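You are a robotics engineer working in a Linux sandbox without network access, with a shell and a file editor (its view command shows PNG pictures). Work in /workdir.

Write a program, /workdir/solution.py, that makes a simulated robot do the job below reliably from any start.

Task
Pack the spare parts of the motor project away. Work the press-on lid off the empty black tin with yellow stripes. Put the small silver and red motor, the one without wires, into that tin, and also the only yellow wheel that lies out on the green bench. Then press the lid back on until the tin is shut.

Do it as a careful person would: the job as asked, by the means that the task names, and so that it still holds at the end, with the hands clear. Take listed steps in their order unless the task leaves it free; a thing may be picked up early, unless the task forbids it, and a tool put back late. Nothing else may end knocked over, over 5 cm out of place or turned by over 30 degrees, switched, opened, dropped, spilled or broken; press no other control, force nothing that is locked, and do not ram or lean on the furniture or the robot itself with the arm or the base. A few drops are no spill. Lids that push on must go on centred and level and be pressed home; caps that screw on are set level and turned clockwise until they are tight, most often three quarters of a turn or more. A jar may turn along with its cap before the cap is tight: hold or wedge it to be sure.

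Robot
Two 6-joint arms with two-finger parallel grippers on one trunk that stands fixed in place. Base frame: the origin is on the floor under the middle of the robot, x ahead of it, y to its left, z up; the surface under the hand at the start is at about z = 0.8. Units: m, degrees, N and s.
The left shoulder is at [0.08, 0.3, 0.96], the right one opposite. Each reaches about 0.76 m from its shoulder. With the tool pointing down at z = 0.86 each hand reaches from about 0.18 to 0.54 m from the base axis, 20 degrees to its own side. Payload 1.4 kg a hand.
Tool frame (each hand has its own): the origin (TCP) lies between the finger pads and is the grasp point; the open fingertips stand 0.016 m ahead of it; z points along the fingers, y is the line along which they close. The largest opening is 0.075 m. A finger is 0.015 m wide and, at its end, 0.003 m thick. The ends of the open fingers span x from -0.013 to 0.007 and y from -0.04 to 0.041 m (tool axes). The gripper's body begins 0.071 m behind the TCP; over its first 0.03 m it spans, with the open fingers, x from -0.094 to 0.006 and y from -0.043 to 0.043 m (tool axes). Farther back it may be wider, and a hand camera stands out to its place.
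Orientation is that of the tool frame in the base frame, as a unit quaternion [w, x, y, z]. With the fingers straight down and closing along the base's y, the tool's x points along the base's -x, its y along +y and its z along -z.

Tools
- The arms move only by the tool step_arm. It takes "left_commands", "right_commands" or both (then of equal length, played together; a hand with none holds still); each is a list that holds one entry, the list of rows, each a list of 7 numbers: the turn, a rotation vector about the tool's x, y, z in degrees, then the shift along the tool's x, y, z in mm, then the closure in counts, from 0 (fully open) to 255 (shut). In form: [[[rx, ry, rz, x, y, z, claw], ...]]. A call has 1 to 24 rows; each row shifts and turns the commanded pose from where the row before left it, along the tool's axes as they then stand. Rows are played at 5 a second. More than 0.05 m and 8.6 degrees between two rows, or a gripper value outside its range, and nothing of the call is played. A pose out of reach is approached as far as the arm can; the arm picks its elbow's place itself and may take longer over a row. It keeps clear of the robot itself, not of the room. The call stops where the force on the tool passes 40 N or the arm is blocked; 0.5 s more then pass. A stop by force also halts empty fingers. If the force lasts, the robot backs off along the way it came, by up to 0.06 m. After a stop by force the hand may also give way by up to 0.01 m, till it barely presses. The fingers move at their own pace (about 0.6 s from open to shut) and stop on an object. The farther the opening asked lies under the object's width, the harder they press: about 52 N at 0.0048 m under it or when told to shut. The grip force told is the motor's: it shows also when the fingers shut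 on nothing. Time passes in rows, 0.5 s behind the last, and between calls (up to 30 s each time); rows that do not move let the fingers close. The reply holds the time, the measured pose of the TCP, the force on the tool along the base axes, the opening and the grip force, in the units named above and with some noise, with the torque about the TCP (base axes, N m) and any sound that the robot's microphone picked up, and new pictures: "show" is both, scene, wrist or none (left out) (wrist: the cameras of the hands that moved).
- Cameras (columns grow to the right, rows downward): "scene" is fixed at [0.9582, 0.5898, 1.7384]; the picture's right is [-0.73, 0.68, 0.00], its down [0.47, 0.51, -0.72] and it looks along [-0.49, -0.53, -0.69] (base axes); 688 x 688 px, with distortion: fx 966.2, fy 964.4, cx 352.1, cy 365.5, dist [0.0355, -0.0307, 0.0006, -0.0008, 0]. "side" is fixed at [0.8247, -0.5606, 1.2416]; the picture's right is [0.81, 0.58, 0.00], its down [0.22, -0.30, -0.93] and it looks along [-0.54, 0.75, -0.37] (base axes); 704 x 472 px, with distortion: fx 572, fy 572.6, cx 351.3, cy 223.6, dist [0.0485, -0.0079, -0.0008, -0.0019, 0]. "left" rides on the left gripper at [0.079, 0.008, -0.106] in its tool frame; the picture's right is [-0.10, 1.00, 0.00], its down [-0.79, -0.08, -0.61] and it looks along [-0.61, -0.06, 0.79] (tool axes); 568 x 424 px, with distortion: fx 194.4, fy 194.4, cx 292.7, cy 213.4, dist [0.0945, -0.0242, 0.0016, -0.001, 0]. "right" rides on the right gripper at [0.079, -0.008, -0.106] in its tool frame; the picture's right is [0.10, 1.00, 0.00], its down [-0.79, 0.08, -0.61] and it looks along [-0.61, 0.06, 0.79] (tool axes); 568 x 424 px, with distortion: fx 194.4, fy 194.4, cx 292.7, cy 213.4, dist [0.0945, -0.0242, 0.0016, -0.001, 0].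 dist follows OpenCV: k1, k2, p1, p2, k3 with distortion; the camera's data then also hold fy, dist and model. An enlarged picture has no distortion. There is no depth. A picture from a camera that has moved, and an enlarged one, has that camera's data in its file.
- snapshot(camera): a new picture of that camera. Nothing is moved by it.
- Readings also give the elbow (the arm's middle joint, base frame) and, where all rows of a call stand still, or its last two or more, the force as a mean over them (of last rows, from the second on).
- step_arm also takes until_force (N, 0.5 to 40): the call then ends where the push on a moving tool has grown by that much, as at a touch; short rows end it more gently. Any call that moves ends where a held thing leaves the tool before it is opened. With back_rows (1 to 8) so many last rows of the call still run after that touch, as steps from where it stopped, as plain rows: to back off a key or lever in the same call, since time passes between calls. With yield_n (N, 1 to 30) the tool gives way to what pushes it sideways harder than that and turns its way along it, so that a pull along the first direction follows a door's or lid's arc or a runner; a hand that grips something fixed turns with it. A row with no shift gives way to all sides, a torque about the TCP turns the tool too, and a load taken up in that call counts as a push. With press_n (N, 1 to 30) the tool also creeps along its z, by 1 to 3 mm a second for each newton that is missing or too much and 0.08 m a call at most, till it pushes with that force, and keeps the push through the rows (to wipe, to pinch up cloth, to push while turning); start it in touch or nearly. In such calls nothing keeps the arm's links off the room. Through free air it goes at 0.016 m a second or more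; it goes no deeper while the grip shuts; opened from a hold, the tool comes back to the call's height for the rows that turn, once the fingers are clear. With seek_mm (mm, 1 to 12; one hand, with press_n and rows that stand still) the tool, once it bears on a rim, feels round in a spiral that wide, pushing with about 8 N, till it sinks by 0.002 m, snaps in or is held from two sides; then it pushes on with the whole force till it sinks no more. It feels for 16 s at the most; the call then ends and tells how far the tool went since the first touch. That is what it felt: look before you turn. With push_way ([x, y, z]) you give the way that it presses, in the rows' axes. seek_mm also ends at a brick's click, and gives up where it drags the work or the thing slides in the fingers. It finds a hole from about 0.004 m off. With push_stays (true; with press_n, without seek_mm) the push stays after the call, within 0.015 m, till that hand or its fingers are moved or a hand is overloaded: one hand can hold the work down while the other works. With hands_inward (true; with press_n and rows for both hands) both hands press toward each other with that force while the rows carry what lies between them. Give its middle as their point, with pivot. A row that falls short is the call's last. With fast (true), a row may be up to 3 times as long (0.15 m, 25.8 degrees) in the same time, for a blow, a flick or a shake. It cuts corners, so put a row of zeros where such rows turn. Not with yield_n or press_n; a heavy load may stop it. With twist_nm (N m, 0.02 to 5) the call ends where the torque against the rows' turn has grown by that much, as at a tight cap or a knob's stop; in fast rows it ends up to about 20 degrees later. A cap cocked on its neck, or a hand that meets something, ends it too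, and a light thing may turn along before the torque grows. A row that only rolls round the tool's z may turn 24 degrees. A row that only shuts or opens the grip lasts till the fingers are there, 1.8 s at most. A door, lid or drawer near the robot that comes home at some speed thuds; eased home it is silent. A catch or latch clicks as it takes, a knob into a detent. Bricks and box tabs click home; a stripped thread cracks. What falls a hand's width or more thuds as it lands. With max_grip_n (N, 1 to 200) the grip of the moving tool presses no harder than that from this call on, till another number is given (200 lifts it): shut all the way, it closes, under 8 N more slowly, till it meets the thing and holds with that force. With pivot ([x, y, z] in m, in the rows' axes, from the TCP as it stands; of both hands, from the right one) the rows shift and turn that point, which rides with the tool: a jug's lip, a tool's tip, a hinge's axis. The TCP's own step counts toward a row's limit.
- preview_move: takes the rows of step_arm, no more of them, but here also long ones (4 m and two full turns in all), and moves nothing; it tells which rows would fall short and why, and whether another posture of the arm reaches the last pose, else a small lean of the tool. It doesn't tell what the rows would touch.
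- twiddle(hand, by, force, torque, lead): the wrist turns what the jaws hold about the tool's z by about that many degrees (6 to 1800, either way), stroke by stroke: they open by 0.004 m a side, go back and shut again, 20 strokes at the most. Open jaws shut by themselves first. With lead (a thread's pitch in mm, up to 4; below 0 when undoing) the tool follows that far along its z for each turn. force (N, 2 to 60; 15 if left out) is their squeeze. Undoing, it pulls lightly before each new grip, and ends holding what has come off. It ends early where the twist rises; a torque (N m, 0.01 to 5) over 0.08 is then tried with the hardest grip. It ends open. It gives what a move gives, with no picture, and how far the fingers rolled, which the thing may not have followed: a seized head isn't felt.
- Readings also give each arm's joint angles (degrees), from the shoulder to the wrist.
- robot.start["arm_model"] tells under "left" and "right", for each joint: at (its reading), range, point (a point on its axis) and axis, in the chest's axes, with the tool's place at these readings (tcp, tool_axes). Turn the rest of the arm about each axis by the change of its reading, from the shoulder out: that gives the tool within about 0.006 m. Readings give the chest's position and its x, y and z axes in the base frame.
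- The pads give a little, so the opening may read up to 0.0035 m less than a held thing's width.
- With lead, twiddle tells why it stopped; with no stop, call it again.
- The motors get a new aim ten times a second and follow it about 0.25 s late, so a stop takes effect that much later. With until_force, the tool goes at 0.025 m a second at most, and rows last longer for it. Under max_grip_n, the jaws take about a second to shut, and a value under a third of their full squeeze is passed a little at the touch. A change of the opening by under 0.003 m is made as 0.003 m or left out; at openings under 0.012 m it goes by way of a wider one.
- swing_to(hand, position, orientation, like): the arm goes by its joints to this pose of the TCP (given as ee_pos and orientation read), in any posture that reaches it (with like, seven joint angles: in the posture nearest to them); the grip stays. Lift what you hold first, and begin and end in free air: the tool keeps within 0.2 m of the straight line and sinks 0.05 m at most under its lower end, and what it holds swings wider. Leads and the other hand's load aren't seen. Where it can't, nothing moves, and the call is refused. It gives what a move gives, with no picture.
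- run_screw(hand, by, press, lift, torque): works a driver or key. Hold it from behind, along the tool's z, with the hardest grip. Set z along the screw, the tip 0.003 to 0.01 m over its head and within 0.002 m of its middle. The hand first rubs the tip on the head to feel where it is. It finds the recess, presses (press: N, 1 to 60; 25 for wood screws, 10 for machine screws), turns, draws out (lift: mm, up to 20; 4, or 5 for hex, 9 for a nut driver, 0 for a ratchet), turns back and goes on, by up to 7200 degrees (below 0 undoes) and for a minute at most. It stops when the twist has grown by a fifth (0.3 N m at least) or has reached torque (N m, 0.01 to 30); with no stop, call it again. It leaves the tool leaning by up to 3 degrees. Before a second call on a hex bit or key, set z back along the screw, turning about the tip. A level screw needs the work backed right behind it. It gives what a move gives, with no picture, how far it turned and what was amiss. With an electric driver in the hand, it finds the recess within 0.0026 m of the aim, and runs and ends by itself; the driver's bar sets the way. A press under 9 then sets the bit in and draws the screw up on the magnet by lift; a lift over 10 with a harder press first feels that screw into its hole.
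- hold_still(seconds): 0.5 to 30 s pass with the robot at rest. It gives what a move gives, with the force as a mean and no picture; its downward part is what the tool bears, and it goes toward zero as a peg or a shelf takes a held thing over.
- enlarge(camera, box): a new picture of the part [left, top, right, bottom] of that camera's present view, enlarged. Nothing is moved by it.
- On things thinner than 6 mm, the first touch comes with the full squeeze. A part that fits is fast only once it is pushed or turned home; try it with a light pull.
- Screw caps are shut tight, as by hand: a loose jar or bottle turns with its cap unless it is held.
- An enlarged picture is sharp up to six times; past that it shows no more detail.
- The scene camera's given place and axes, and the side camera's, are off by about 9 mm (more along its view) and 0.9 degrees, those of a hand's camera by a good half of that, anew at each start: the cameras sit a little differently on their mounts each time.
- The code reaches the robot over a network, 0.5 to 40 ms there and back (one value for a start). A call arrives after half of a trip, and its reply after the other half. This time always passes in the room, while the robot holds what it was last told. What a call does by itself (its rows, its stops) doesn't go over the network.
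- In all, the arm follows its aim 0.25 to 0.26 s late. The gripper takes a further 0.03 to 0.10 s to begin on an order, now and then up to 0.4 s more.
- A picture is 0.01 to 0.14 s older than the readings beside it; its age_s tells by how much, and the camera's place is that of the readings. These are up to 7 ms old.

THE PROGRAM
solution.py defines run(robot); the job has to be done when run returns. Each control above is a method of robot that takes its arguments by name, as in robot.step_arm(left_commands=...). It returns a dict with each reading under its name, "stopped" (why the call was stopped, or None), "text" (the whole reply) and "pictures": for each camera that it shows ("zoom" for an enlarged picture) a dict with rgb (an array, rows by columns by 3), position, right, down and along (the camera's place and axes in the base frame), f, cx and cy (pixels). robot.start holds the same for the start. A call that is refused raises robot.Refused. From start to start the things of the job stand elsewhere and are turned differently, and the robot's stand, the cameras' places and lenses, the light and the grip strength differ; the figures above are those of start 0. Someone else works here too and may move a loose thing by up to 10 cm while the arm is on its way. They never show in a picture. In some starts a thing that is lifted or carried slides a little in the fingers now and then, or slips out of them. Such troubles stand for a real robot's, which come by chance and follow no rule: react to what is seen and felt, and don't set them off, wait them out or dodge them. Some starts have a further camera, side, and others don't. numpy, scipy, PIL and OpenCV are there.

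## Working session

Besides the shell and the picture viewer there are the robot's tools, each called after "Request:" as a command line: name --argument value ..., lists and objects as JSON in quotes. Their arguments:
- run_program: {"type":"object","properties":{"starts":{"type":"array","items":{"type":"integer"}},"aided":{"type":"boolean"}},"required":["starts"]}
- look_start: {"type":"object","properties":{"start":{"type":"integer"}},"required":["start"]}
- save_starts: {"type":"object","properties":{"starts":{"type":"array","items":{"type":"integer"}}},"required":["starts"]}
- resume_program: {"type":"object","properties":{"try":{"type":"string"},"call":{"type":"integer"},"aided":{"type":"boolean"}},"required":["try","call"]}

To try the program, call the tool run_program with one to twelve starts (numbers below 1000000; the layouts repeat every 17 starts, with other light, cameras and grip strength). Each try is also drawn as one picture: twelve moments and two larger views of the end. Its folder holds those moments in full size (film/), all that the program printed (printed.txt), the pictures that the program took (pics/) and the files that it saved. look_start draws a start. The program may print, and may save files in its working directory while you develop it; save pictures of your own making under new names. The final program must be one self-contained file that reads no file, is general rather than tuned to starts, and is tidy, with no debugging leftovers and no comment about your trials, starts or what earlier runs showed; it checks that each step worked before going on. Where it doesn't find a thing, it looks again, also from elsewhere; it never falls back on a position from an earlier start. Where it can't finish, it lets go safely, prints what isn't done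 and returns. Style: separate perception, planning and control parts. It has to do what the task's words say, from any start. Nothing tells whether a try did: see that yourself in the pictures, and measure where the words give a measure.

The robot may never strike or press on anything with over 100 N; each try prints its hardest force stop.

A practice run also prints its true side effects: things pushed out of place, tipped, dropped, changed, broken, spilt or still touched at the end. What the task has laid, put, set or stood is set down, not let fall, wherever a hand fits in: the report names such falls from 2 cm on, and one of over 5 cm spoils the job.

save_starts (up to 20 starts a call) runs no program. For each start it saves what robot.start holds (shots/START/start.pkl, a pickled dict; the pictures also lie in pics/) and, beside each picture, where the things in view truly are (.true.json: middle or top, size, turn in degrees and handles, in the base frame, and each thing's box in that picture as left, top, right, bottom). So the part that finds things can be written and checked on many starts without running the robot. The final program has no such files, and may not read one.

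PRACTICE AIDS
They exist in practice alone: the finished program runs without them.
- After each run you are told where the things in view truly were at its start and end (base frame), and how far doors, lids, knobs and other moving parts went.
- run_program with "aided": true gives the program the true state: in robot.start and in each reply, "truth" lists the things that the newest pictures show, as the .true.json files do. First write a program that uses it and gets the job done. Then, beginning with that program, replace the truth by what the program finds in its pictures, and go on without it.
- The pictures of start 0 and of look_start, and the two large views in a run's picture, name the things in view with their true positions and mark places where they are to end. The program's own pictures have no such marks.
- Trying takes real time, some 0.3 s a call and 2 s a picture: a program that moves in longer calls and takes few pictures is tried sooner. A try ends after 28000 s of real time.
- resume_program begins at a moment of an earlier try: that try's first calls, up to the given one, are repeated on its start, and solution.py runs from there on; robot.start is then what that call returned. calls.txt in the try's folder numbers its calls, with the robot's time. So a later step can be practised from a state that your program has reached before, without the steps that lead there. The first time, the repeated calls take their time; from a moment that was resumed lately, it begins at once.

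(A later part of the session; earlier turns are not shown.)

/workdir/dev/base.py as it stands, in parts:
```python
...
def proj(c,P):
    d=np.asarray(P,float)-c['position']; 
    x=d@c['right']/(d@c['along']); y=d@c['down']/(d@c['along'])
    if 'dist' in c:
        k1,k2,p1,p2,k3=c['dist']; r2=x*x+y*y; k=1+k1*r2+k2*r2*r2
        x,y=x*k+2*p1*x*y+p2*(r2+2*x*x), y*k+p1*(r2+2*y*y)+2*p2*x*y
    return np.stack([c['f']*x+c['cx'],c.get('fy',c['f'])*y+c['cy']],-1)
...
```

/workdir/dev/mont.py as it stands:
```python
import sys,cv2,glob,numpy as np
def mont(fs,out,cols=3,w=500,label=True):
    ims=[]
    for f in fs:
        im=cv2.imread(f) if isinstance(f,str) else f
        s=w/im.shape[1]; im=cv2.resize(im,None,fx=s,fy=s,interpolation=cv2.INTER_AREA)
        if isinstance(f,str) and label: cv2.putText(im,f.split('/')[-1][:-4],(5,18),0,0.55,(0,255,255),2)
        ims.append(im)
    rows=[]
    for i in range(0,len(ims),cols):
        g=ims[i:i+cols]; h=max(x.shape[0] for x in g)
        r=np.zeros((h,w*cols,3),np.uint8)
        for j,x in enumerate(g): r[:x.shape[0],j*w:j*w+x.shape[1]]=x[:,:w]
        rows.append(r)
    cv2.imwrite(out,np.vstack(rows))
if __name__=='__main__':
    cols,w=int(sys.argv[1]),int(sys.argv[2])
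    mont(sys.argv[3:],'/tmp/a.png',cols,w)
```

Request:
run_program --starts '[0,3,6,7,13,14]' --aided true

```text
start 0: the program ran to its end; ended at 51 s after 42 calls; force stops 0; side effects: none; picture: runs/007_start0/film.png
truly, at the start (base frame, m): empty wax polish tin middle [0.455, 0.015, 0.835], turned -75.0 degrees; spare motor middle [0.515, -0.152, 0.808], turned -90.0 degrees; push-on toy wheel middle [0.524, 0.12, 0.803], turned -104.0 degrees; lolly stick middle [0.603, 0.425, 0.801], turned -92.0 degrees; white motor lead middle [0.664, -0.252, 0.809]; wood offcut middle [0.63, -0.44, 0.805], turned -75.0 degrees; lolly stick middle [0.625, 0.44, 0.801], turned -87.0 degrees; lid middle [0.455, 0.015, 0.873], turned -75.0 degrees; wired motor middle [0.675, -0.223, 0.808], turned 90.0 degrees; blue motor lead middle [0.683, -0.256, 0.809]; hot glue stick middle [0.679, 0.381, 0.803], turned -171.0 degrees; hot glue stick middle [0.696, 0.365, 0.803], turned 177.0 degrees; sawn pine block middle [0.7, -0.385, 0.81], turned 5.0 degrees; wood offcut middle [0.615, -0.53, 0.805], turned -35.0 degrees; hot glue stick middle [0.717, 0.37, 0.803], turned 4.0 degrees; ringed propeller middle [0.669, -0.083, 0.816], turned -90.0 degrees
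truly, at the end (base frame, m): empty wax polish tin middle [0.455, 0.015, 0.835], turned -75.0 degrees; spare motor middle [0.515, -0.152, 0.808], turned -90.0 degrees; push-on toy wheel middle [0.524, 0.12, 0.803], turned -104.0 degrees; lolly stick middle [0.603, 0.425, 0.801], turned -92.0 degrees; lid middle [0.455, 0.015, 0.873], turned -75.0 degrees; white motor lead middle [0.664, -0.252, 0.809]; wood offcut middle [0.63, -0.44, 0.805], turned -75.0 degrees; lolly stick middle [0.625, 0.44, 0.801], turned -87.0 degrees; wired motor middle [0.675, -0.223, 0.808], turned 90.0 degrees; blue motor lead middle [0.683, -0.256, 0.809]; hot glue stick middle [0.679, 0.381, 0.803], turned -171.0 degrees; hot glue stick middle [0.696, 0.365, 0.803], turned 177.0 degrees; sawn pine block middle [0.7, -0.385, 0.81], turned 5.0 degrees; wood offcut middle [0.615, -0.53, 0.805], turned -35.0 degrees; hot glue stick middle [0.717, 0.37, 0.803], turned 4.0 degrees; ringed propeller middle [0.669, -0.083, 0.816], turned -90.0 degrees
truly, parts that move: black push-in terminal turns from 0 (shut) to 90 (open) degrees: 0 at the start, 0 to 0 on the way, 0 at the end; red push-in terminal turns from 0 (shut) to 90 (open) degrees: 0 at the start, 0 to 0 on the way, 0 at the end; pinwheel pin turns from 0 (shut) to 360 (open) degrees: 0 at the start, 0 to 0 on the way, 0 at the end; red spare motor shaft turns from 0 (shut) to 360 (open) degrees: 0 at the start, 0 to 0 on the way, 0 at the end

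start 3: the program ran to its end; ended at 57 s after 47 calls; force stops 0; side effects: none; picture: runs/007_start3/film.png
truly, at the start (base frame, m): empty wax polish tin middle [0.398, 0.161, 0.835], turned 42.0 degrees; spare motor middle [0.415, -0.102, 0.808], turned -90.0 degrees; push-on toy wheel middle [0.464, 0.305, 0.803], turned -139.0 degrees; lid middle [0.398, 0.161, 0.873], turned 42.0 degrees; wood offcut middle [0.53, -0.39, 0.805], turned -75.0 degrees; white motor lead middle [0.564, -0.202, 0.809]; sawn pine block middle [0.6, -0.335, 0.81], turned 5.0 degrees; lolly stick middle [0.503, 0.475, 0.801], turned -92.0 degrees; blue motor lead middle [0.583, -0.206, 0.809]; wood offcut middle [0.515, -0.48, 0.805], turned -35.0 degrees; wired motor middle [0.575, -0.173, 0.808], turned 90.0 degrees; hot glue stick middle [0.579, 0.431, 0.803], turned -171.0 degrees; lolly stick middle [0.525, 0.49, 0.801], turned -87.0 degrees; hot glue stick middle [0.596, 0.415, 0.803], turned 177.0 degrees; hot glue stick middle [0.617, 0.42, 0.803], turned 4.0 degrees; red push-in terminal middle [0.657, -0.259, 0.809], turned to 0.0 degrees (shut 0.0, open 90.0)
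truly, at the end (base frame, m): empty wax polish tin middle [0.398, 0.161, 0.835], turned 42.0 degrees; spare motor middle [0.415, -0.102, 0.808], turned -90.0 degrees; push-on toy wheel middle [0.464, 0.305, 0.803], turned -139.0 degrees; lid middle [0.398, 0.161, 0.873], turned 42.0 degrees; wood offcut middle [0.53, -0.39, 0.805], turned -75.0 degrees; white motor lead middle [0.564, -0.202, 0.809]; sawn pine block middle [0.6, -0.335, 0.81], turned 5.0 degrees; blue motor lead middle [0.583, -0.206, 0.809]; lolly stick middle [0.503, 0.475, 0.801], turned -92.0 degrees; wired motor middle [0.575, -0.173, 0.808], turned 90.0 degrees; wood offcut middle [0.515, -0.48, 0.805], turned -35.0 degrees; hot glue stick middle [0.579, 0.431, 0.803], turned -171.0 degrees; hot glue stick middle [0.596, 0.415, 0.803], turned 177.0 degrees; lolly stick middle [0.525, 0.49, 0.801], turned -87.0 degrees; hot glue stick middle [0.617, 0.42, 0.803], turned 4.0 degrees; red push-in terminal middle [0.657, -0.259, 0.809], turned to 0.0 degrees (shut 0.0, open 90.0)
truly, parts that move: red push-in terminal turns from 0 (shut) to 90 (open) degrees: 0 at the start, 0 to 0 on the way, 0 at the end; black push-in terminal turns from 0 (shut) to 90 (open) degrees: 0 at the start, 0 to 0 on the way, 0 at the end; battery box switch slides from 0 (shut) to 8 (open) mm: -0 at the start, -0 to -0 on the way, -0 at the end; pinwheel pin turns from 0 (shut) to 360 (open) degrees: 0 at the start, 0 to 0 on the way, 0 at the end; wired motor shaft turns from 0 (shut) to 360 (open) degrees: 0 at the start, 0 to 0 on the way, 0 at the end; red spare motor shaft turns from 0 (shut) to 360 (open) degrees: 0 at the start, 0 to 0 on the way, 0 at the end

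start 6: the program ran to its end; ended at 50 s after 42 calls; force stops 0; side effects: none; picture: runs/007_start6/film.png
truly, at the start (base frame, m): empty wax polish tin middle [0.393, -0.05, 0.835], turned 11.0 degrees; spare motor middle [0.465, -0.102, 0.808], turned -90.0 degrees; push-on toy wheel middle [0.524, 0.163, 0.803], turned 3.0 degrees; wood offcut middle [0.58, -0.39, 0.805], turned -75.0 degrees; lid middle [0.393, -0.05, 0.873], turned 11.0 degrees; lolly stick middle [0.553, 0.475, 0.801], turned -92.0 degrees; white motor lead middle [0.614, -0.202, 0.809]; wood offcut middle [0.565, -0.48, 0.805], turned -35.0 degrees; blue motor lead middle [0.633, -0.206, 0.809]; sawn pine block middle [0.65, -0.335, 0.81], turned 5.0 degrees; wired motor middle [0.625, -0.173, 0.808], turned 90.0 degrees; lolly stick middle [0.575, 0.49, 0.801], turned -87.0 degrees; hot glue stick middle [0.629, 0.431, 0.803], turned -171.0 degrees; hot glue stick middle [0.646, 0.415, 0.803], turned 177.0 degrees; red push-in terminal middle [0.707, -0.259, 0.809], turned to 0.0 degrees (shut 0.0, open 90.0); black push-in terminal middle [0.707, -0.241, 0.809], turned to 0.0 degrees (shut 0.0, open 90.0)
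truly, at the end (base frame, m): empty wax polish tin middle [0.393, -0.05, 0.835], turned 11.0 degrees; spare motor middle [0.465, -0.102, 0.808], turned -90.0 degrees; push-on toy wheel middle [0.524, 0.163, 0.803], turned 3.0 degrees; red spare motor shaft middle [0.465, -0.121, 0.807], turned to 0.0 degrees (shut 0.0, open 360.0); wood offcut middle [0.58, -0.39, 0.805], turned -75.0 degrees; lid middle [0.393, -0.05, 0.873], turned 11.0 degrees; lolly stick middle [0.553, 0.475, 0.801], turned -92.0 degrees; white motor lead middle [0.614, -0.202, 0.809]; wood offcut middle [0.565, -0.48, 0.805], turned -35.0 degrees; blue motor lead middle [0.633, -0.206, 0.809]; sawn pine block middle [0.65, -0.335, 0.81], turned 5.0 degrees; wired motor middle [0.625, -0.173, 0.808], turned 90.0 degrees; lolly stick middle [0.575, 0.49, 0.801], turned -87.0 degrees; hot glue stick middle [0.629, 0.431, 0.803], turned -171.0 degrees; wired motor shaft middle [0.625, -0.154, 0.807], turned to 0.0 degrees (shut 0.0, open 360.0); hot glue stick middle [0.646, 0.415, 0.803], turned 177.0 degrees
truly, parts that move: red push-in terminal turns from 0 (shut) to 90 (open) degrees: 0 at the start, 0 to 0 on the way, 0 at the end; black push-in terminal turns from 0 (shut) to 90 (open) degrees: 0 at the start, 0 to 0 on the way, 0 at the end; pinwheel pin turns from 0 (shut) to 360 (open) degrees: 0 at the start, 0 to 0 on the way, 0 at the end; battery box switch slides from 0 (shut) to 8 (open) mm: -0 at the start, -0 to -0 on the way, -0 at the end; red spare motor shaft turns from 0 (shut) to 360 (open) degrees: 0 at the start, 0 to 0 on the way, 0 at the end; wired motor shaft turns from 0 (shut) to 360 (open) degrees: 0 at the start, 0 to 0 on the way, 0 at the end

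start 7: the program ran to its end; ended at 51 s after 42 calls; force stops 0; side effects: none; picture: runs/007_start7/film.png
truly, at the start (base frame, m): empty wax polish tin middle [0.437, 0.023, 0.835], turned 123.0 degrees; spare motor middle [0.515, -0.102, 0.808], turned -90.0 degrees; push-on toy wheel middle [0.479, 0.146, 0.803], turned -20.0 degrees; white motor lead end middle [0.652, -0.229, 0.801], turned 26.0 degrees; lid middle [0.437, 0.023, 0.873], turned 123.0 degrees; lolly stick middle [0.603, 0.475, 0.801], turned -92.0 degrees; white motor lead middle [0.664, -0.202, 0.809]; lolly stick middle [0.625, 0.49, 0.801], turned -87.0 degrees; blue motor lead middle [0.683, -0.206, 0.809]; sawn pine block middle [0.7, -0.335, 0.81], turned 5.0 degrees; wired motor middle [0.675, -0.173, 0.808], turned 90.0 degrees; wired motor shaft middle [0.675, -0.154, 0.807], turned to 0.0 degrees (shut 0.0, open 360.0); hot glue stick middle [0.679, 0.431, 0.803], turned -171.0 degrees; red push-in terminal middle [0.757, -0.259, 0.809], turned to 0.0 degrees (shut 0.0, open 90.0); black push-in terminal middle [0.757, -0.241, 0.809], turned to 0.0 degrees (shut 0.0, open 90.0); toy phone bottle middle [0.668, 0.047, 0.81], turned 87.0 degrees
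truly, at the end (base frame, m): empty wax polish tin middle [0.437, 0.023, 0.835], turned 123.0 degrees; spare motor middle [0.515, -0.102, 0.808], turned -90.0 degrees; push-on toy wheel middle [0.479, 0.146, 0.803], turned -20.0 degrees; lid middle [0.437, 0.023, 0.873], turned 123.0 degrees; white motor lead end middle [0.652, -0.229, 0.801], turned 26.0 degrees; lolly stick middle [0.603, 0.475, 0.801], turned -92.0 degrees; white motor lead middle [0.664, -0.202, 0.809]; blue motor lead middle [0.683, -0.206, 0.809]; sawn pine block middle [0.7, -0.335, 0.81], turned 5.0 degrees; wired motor middle [0.675, -0.173, 0.808], turned 90.0 degrees; wired motor shaft middle [0.675, -0.154, 0.807], turned to 0.0 degrees (shut 0.0, open 360.0); hot glue stick middle [0.679, 0.431, 0.803], turned -171.0 degrees; hot glue stick middle [0.696, 0.415, 0.803], turned 177.0 degrees; hot glue stick middle [0.717, 0.42, 0.803], turned 4.0 degrees; toy phone bottle middle [0.668, 0.047, 0.81], turned 87.0 degrees; ringed propeller middle [0.669, -0.033, 0.816], turned -90.0 degrees
truly, parts that move: wired motor shaft turns from 0 (shut) to 360 (open) degrees: 0 at the start, 0 to 0 on the way, 0 at the end; red push-in terminal turns from 0 (shut) to 90 (open) degrees: 0 at the start, 0 to 0 on the way, 0 at the end; black push-in terminal turns from 0 (shut) to 90 (open) degrees: 0 at the start, 0 to 0 on the way, 0 at the end; pinwheel pin turns from 0 (shut) to 360 (open) degrees: 0 at the start, 0 to 0 on the way, 0 at the end; red spare motor shaft turns from 0 (shut) to 360 (open) degrees: 0 at the start, 0 to 0 on the way, 0 at the end

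start 13: the program ran to its end; ended at 56 s after 47 calls; force stops 0; side effects: none; picture: runs/007_start13/film.png
truly, at the start (base frame, m): empty wax polish tin middle [0.338, 0.078, 0.835], turned 163.0 degrees; spare motor middle [0.465, -0.102, 0.808], turned -90.0 degrees; push-on toy wheel middle [0.474, 0.262, 0.803], turned -37.0 degrees; wood offcut middle [0.58, -0.39, 0.805], turned -75.0 degrees; lid middle [0.338, 0.078, 0.873], turned 163.0 degrees; lolly stick middle [0.553, 0.475, 0.801], turned -92.0 degrees; white motor lead middle [0.614, -0.202, 0.809]; wood offcut middle [0.565, -0.48, 0.805], turned -35.0 degrees; sawn pine block middle [0.65, -0.335, 0.81], turned 5.0 degrees; blue motor lead middle [0.633, -0.206, 0.809]; wired motor middle [0.625, -0.173, 0.808], turned 90.0 degrees; lolly stick middle [0.575, 0.49, 0.801], turned -87.0 degrees; hot glue stick middle [0.629, 0.431, 0.803], turned -171.0 degrees; hot glue stick middle [0.646, 0.415, 0.803], turned 177.0 degrees; hot glue stick middle [0.667, 0.42, 0.803], turned 4.0 degrees; red push-in terminal middle [0.707, -0.259, 0.809], turned to 0.0 degrees (shut 0.0, open 90.0)
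truly, at the end (base frame, m): empty wax polish tin middle [0.338, 0.078, 0.835], turned 163.0 degrees; spare motor middle [0.465, -0.102, 0.808], turned -90.0 degrees; push-on toy wheel middle [0.474, 0.262, 0.803], turned -37.0 degrees; lid middle [0.338, 0.078, 0.873], turned 163.0 degrees; wood offcut middle [0.58, -0.39, 0.805], turned -75.0 degrees; white motor lead middle [0.614, -0.202, 0.809]; lolly stick middle [0.553, 0.475, 0.801], turned -92.0 degrees; wood offcut middle [0.565, -0.48, 0.805], turned -35.0 degrees; blue motor lead middle [0.633, -0.206, 0.809]; sawn pine block middle [0.65, -0.335, 0.81], turned 5.0 degrees; wired motor middle [0.625, -0.173, 0.808], turned 90.0 degrees; lolly stick middle [0.575, 0.49, 0.801], turned -87.0 degrees; hot glue stick middle [0.629, 0.431, 0.803], turned -171.0 degrees; hot glue stick middle [0.646, 0.415, 0.803], turned 177.0 degrees; hot glue stick middle [0.667, 0.42, 0.803], turned 4.0 degrees; red push-in terminal middle [0.707, -0.259, 0.809], turned to 0.0 degrees (shut 0.0, open 90.0)
truly, parts that move: red push-in terminal turns from 0 (shut) to 90 (open) degrees: 0 at the start, 0 to 0 on the way, 0 at the end; black push-in terminal turns from 0 (shut) to 90 (open) degrees: 0 at the start, 0 to 0 on the way, 0 at the end; battery box switch slides from 0 (shut) to 8 (open) mm: -0 at the start, -0 to -0 on the way, -0 at the end; red spare motor shaft turns from 0 (shut) to 360 (open) degrees: 0 at the start, 0 to 0 on the way, 0 at the end; wired motor shaft turns from 0 (shut) to 360 (open) degrees: 0 at the start, 0 to 0 on the way, 0 at the end

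start 14: the program ran to its end; ended at 55 s after 47 calls; force stops 0; side effects: none; picture: runs/007_start14/film.png
truly, at the start (base frame, m): empty wax polish tin middle [0.387, 0.078, 0.835], turned 1.0 degrees; spare motor middle [0.515, -0.102, 0.808], turned -90.0 degrees; push-on toy wheel middle [0.481, 0.235, 0.803], turned -160.0 degrees; lid middle [0.387, 0.078, 0.873], turned 1.0 degrees; wood offcut middle [0.63, -0.39, 0.805], turned -75.0 degrees; lolly stick middle [0.603, 0.475, 0.801], turned -92.0 degrees; white motor lead middle [0.664, -0.202, 0.809]; lolly stick middle [0.625, 0.49, 0.801], turned -87.0 degrees; blue motor lead middle [0.683, -0.206, 0.809]; sawn pine block middle [0.7, -0.335, 0.81], turned 5.0 degrees; wired motor middle [0.675, -0.173, 0.808], turned 90.0 degrees; hot glue stick middle [0.679, 0.431, 0.803], turned -171.0 degrees; hot glue stick middle [0.696, 0.415, 0.803], turned 177.0 degrees; hot glue stick middle [0.717, 0.42, 0.803], turned 4.0 degrees; red push-in terminal middle [0.757, -0.259, 0.809], turned to 0.0 degrees (shut 0.0, open 90.0); toy phone bottle middle [0.668, 0.047, 0.81], turned 87.0 degrees
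truly, at the end (base frame, m): empty wax polish tin middle [0.387, 0.078, 0.835], turned 1.0 degrees; spare motor middle [0.515, -0.102, 0.808], turned -90.0 degrees; push-on toy wheel middle [0.481, 0.235, 0.803], turned -160.0 degrees; lid middle [0.387, 0.078, 0.873], turned 1.0 degrees; wood offcut middle [0.63, -0.39, 0.805], turned -75.0 degrees; lolly stick middle [0.603, 0.475, 0.801], turned -92.0 degrees; white motor lead middle [0.664, -0.202, 0.809]; lolly stick middle [0.625, 0.49, 0.801], turned -87.0 degrees; blue motor lead middle [0.683, -0.206, 0.809]; sawn pine block middle [0.7, -0.335, 0.81], turned 5.0 degrees; wired motor middle [0.675, -0.173, 0.808], turned 90.0 degrees; hot glue stick middle [0.679, 0.431, 0.803], turned -171.0 degrees; hot glue stick middle [0.696, 0.415, 0.803], turned 177.0 degrees; hot glue stick middle [0.717, 0.42, 0.803], turned 4.0 degrees; toy phone bottle middle [0.668, 0.047, 0.81], turned 87.0 degrees; red push-in terminal middle [0.757, -0.259, 0.809], turned to 0.0 degrees (shut 0.0, open 90.0)
truly, parts that move: red push-in terminal turns from 0 (shut) to 90 (open) degrees: 0 at the start, 0 to 0 on the way, 0 at the end; black push-in terminal turns from 0 (shut) to 90 (open) degrees: 0 at the start, 0 to 0 on the way, 0 at the end; pinwheel pin turns from 0 (shut) to 360 (open) degrees: 0 at the start, 0 to 0 on the way, 0 at the end; battery box switch slides from 0 (shut) to 8 (open) mm: -0 at the start, -0 to -0 on the way, -0 at the end; red spare motor shaft turns from 0 (shut) to 360 (open) degrees: 0 at the start, 0 to 0 on the way, 0 at the end
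```

```bash
cd /workdir; python3 - <<'E'
import sys; sys.path.insert(0,'dev')
from mont import *
import pickle
ims=[]
for s in (0,3,6,7,13,14):
    d=pickle.load(open(f'runs/007_start{s}/data.pkl','rb'))
    for x in d['shots']:
        if x['tag'] in 'abcd' and not (x['tag']=='a' and x['h']=='right'):
            im=x['zoom']['rgb'][:,:,::-1].copy(); cv2.putText(im,f"{s}{x['tag']}",(5,30),0,1,(0,255,255),2); ims.append(im)
mont(ims,'/tmp/a.png',4,380)
E
```

```text
(no output)
```

View /tmp/a.png

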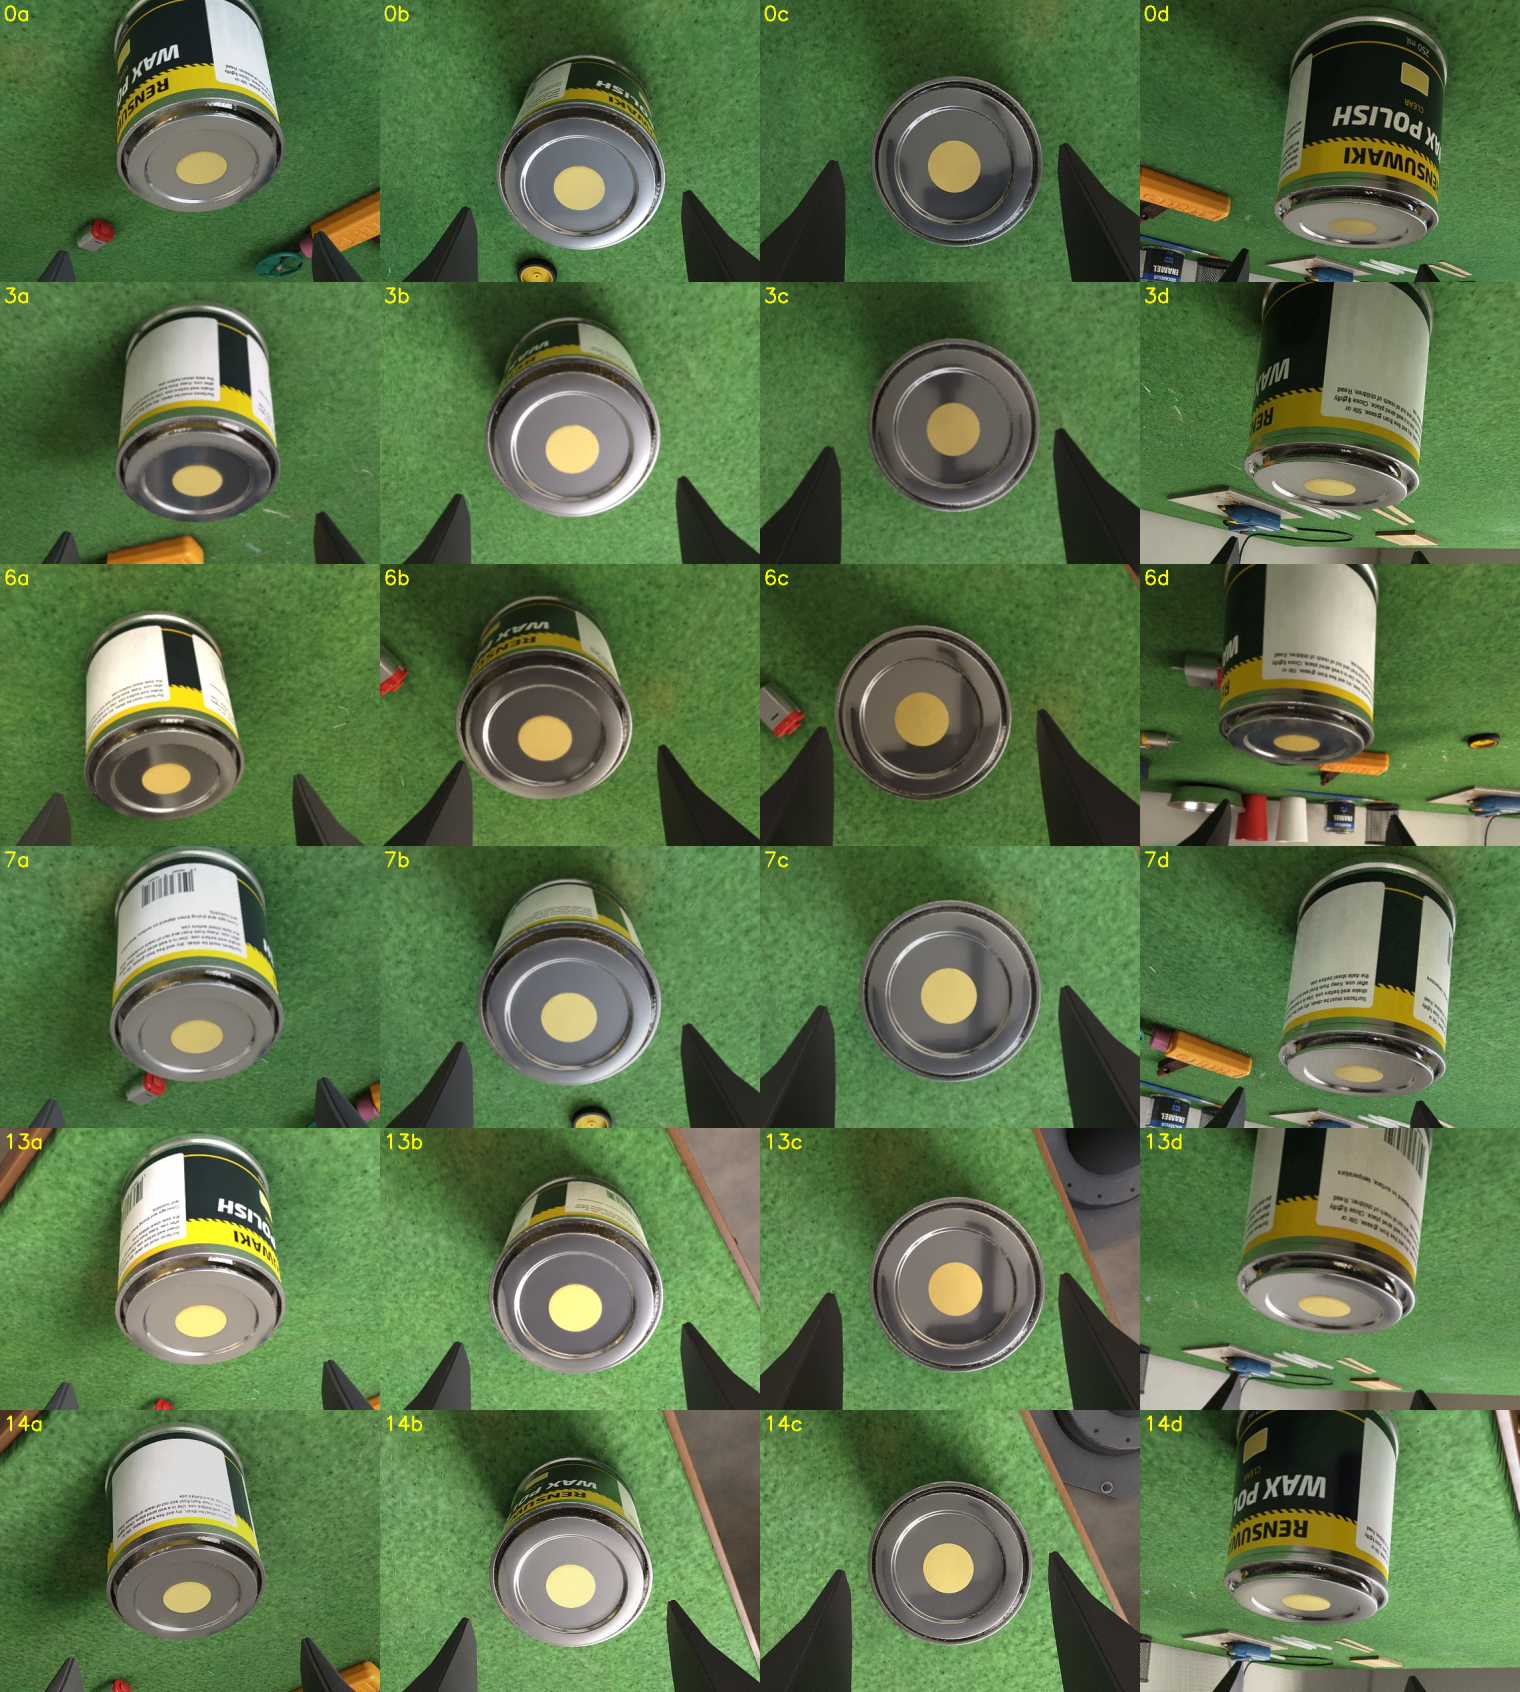

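```bash
cd /workdir; cat > dev/t_fing.py <<'E'
import sys; sys.path.insert(0,'/workdir/dev')
from base import *
from mont import mont
from scipy.ndimage import map_coordinates, gaussian_filter
def green(rgb):
    f=cv2.GaussianBlur(rgb.astype(np.float32),(0,0),0.7); return (f[...,1]-np.maximum(f[...,0],f[...,2]))/(f.sum(2)+30)
def tips(x):
    c=x['zoom']; p,R=x['pose']; g=green(c['rgb']); thr=0.45*np.median(g[:60])
    m=(g<thr).astype(np.uint8); m=cv2.morphologyEx(m,cv2.MORPH_OPEN,np.ones((3,3)))
    n,lab=cv2.connectedComponents(m); out=[]
    for s in (-1,1):
        u=proj(c,p+R@[0.006,s*(x['w']/2+0.003),-0.015]).astype(int)
        cs,_=cv2.findContours((lab==lab[u[1],u[0]]).astype(np.uint8),cv2.RETR_EXTERNAL,cv2.CHAIN_APPROX_NONE)
        uv=max(cs,key=len)[:,0].astype(float)
        d=c['along']+np.outer((uv[:,0]-c['cx'])/c['f'],c['right'])+np.outer((uv[:,1]-c['cy'])/c['f'],c['down'])
        o=R.T@(c['position']-p); d=d@R
        P=(o+d*((0.006-o[0])/d[:,:1]))*1000
        out.append(P[:,1:])
    return out,o
img=np.full((900,1500,3),255,np.uint8); cols=[(255,0,0),(0,150,0),(0,0,255),(200,0,200),(0,180,180),(0,0,0)]
for k,s in enumerate((0,3,6,7,13,14)):
    d=pickle.load(open(f'/workdir/runs/007_start{s}/data.pkl','rb'))
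    for x in d['shots']:
        if x['tag'][0]=='f':
            (A,B),o=tips(x); a=A[A[:,1]>A[:,1].max()-0.3].mean(0); b=B[B[:,1]>B[:,1].max()-0.3].mean(0)
            print(s,x['h'],x['w'],o*1000,a.round(2),b.round(2),(b[0]-a[0]-x['w']*1000).round(2))
            for j,(P,q,sg) in enumerate(((A,a,-1),(B,b,1))):
                for y,z in (P-q):
                    if z>-32: cv2.circle(img,(int(300+(700 if x['tag']=='f_mid' else 0)+sg*y*25),int(30-z*25)),1,cols[k],-1)
cv2.imwrite('/tmp/a.png',img)
E
python3 dev/t_fing.py
```

```text
0 left 0.0749 [  80.7678    7.8344 -104.8744] [-37.83  14.17] [39.33 12.43] 2.25
0 left 0.0166 [  80.8677    7.8334 -104.8728] [-8.93 13.65] [11.09 13.1 ] 3.42
0 right 0.0749 [  78.9348   -6.9971 -107.195 ] [ 96.61 120.46] [46.59 14.21] -124.92
0 right 0.0158 [  78.9348   -6.9971 -107.195 ] [ 96.74 120.65] [ 96.74 120.65] -15.8
3 left 0.0749 [  78.0812    7.4625 -104.8762] [-36.39   9.33] [38.45  8.27] -0.06
3 left 0.0166 [  78.0653    7.6191 -104.8768] [-8.31  9.1 ] [10.71  8.6 ] 2.42
3 right 0.0749 [  80.1404   -8.4772 -107.0147] [-38.52   7.  ] [39.75  7.14] 3.36
3 right 0.0163 [  80.1404   -8.4772 -107.0147] [-9.19  7.14] [10.54  7.2 ] 3.43
6 left 0.075 [  79.1137    8.5629 -104.7736] [-40.13  12.  ] [-87.62 118.  ] -122.49
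6 left 0.016 [  79.1137    8.5629 -104.7736] [-12.38  11.5 ] [ 5.76 11.28] 2.14
6 right 0.075 [  79.3773   -8.7731 -106.9858] [-43.3   16.11] [ 93.76 119.95] 62.06
6 right 0.0166 [  79.395    -8.7156 -106.9856] [ 93.57 119.62] [ 93.57 119.62] -16.6
7 left 0.0749 [  78.3       6.9614 -104.859 ] [-40.06  12.03] [40.07 11.  ] 5.23
7 left 0.0158 [  78.3       6.9614 -104.859 ] [-9.65 11.35] [10.32 11.53] 4.17
7 right 0.0749 [  80.6128   -8.1915 -106.8989] [-37.68  19.08] [44.59 20.5 ] 7.37
7 right 0.0158 [  80.6283   -8.0295 -106.8994] [-6.9  19.44] [13.4  19.89] 4.49
13 left 0.075 [  80.9679    8.2627 -105.083 ] [-37.13  10.92] [41.06 10.67] 3.19
13 left 0.016 [  80.9679    8.2627 -105.083 ] [-7.89 10.57] [11.56 10.87] 3.45
13 right 0.075 [  78.7591   -6.9988 -107.1738] [-37.78  13.84] [43.63 11.92] 6.41
13 right 0.0165 [  78.7443   -7.1557 -107.1743] [-7.37 13.19] [13.64 12.65] 4.52
14 left 0.0749 [  80.0872    8.8491 -104.9128] [-34.82  14.19] [36.98 13.71] -3.1
14 left 0.0167 [  80.1037    8.6889 -104.9136] [-8.18 14.15] [10.36 13.88] 1.84
14 right 0.0749 [  78.5046   -7.5854 -106.9305] [ 93.38 117.37] [37.26  3.91] -131.02
14 right 0.016 [  78.5048   -7.6854 -106.9313] [-7.62  4.5 ] [10.04  4.1 ] 1.66
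```

View /tmp/a.png

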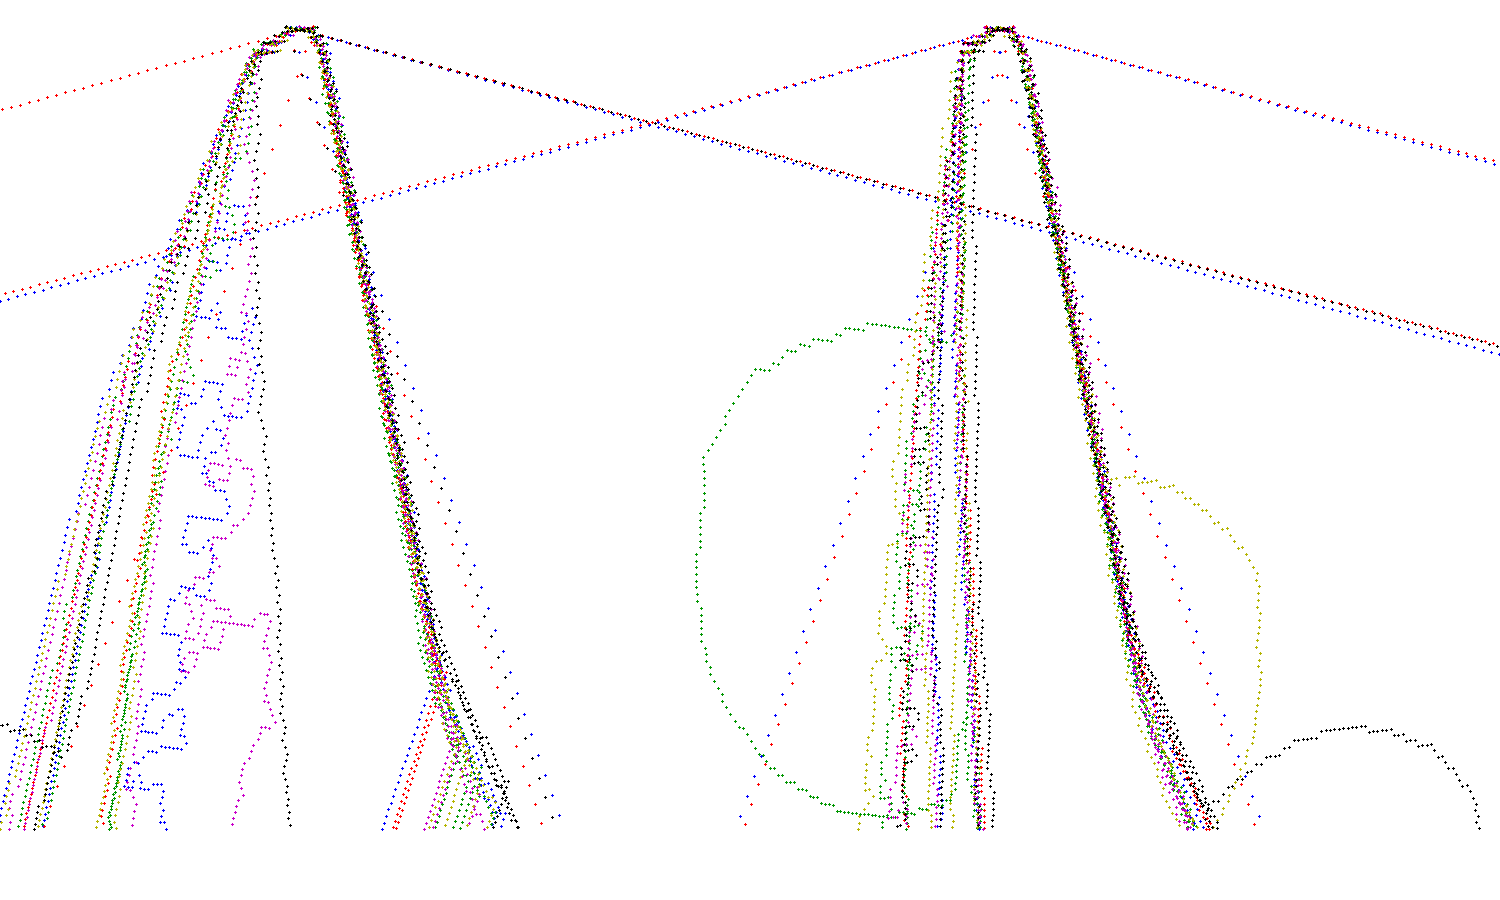

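```bash
cd /workdir; python3 - <<'E'
import sys; sys.path.insert(0,'dev')
from mont import *
import pickle
ims=[]
for s,t,b in ((3,'d',(130,200,450,360)),(13,'d',(120,150,440,330)),(7,'a',(140,0,460,200)),(14,'b',(150,50,470,250))):
    d=pickle.load(open(f'runs/007_start{s}/data.pkl','rb'))
    x=[x for x in d['shots'] if x['tag']==t][0]
    ims.append(cv2.resize(x['zoom']['rgb'][b[1]:b[3],b[0]:b[2],::-1],None,fx=3,fy=3,interpolation=cv2.INTER_CUBIC))
mont(ims,'/tmp/a.png',2,750)
E
```

```text
(no output)
```

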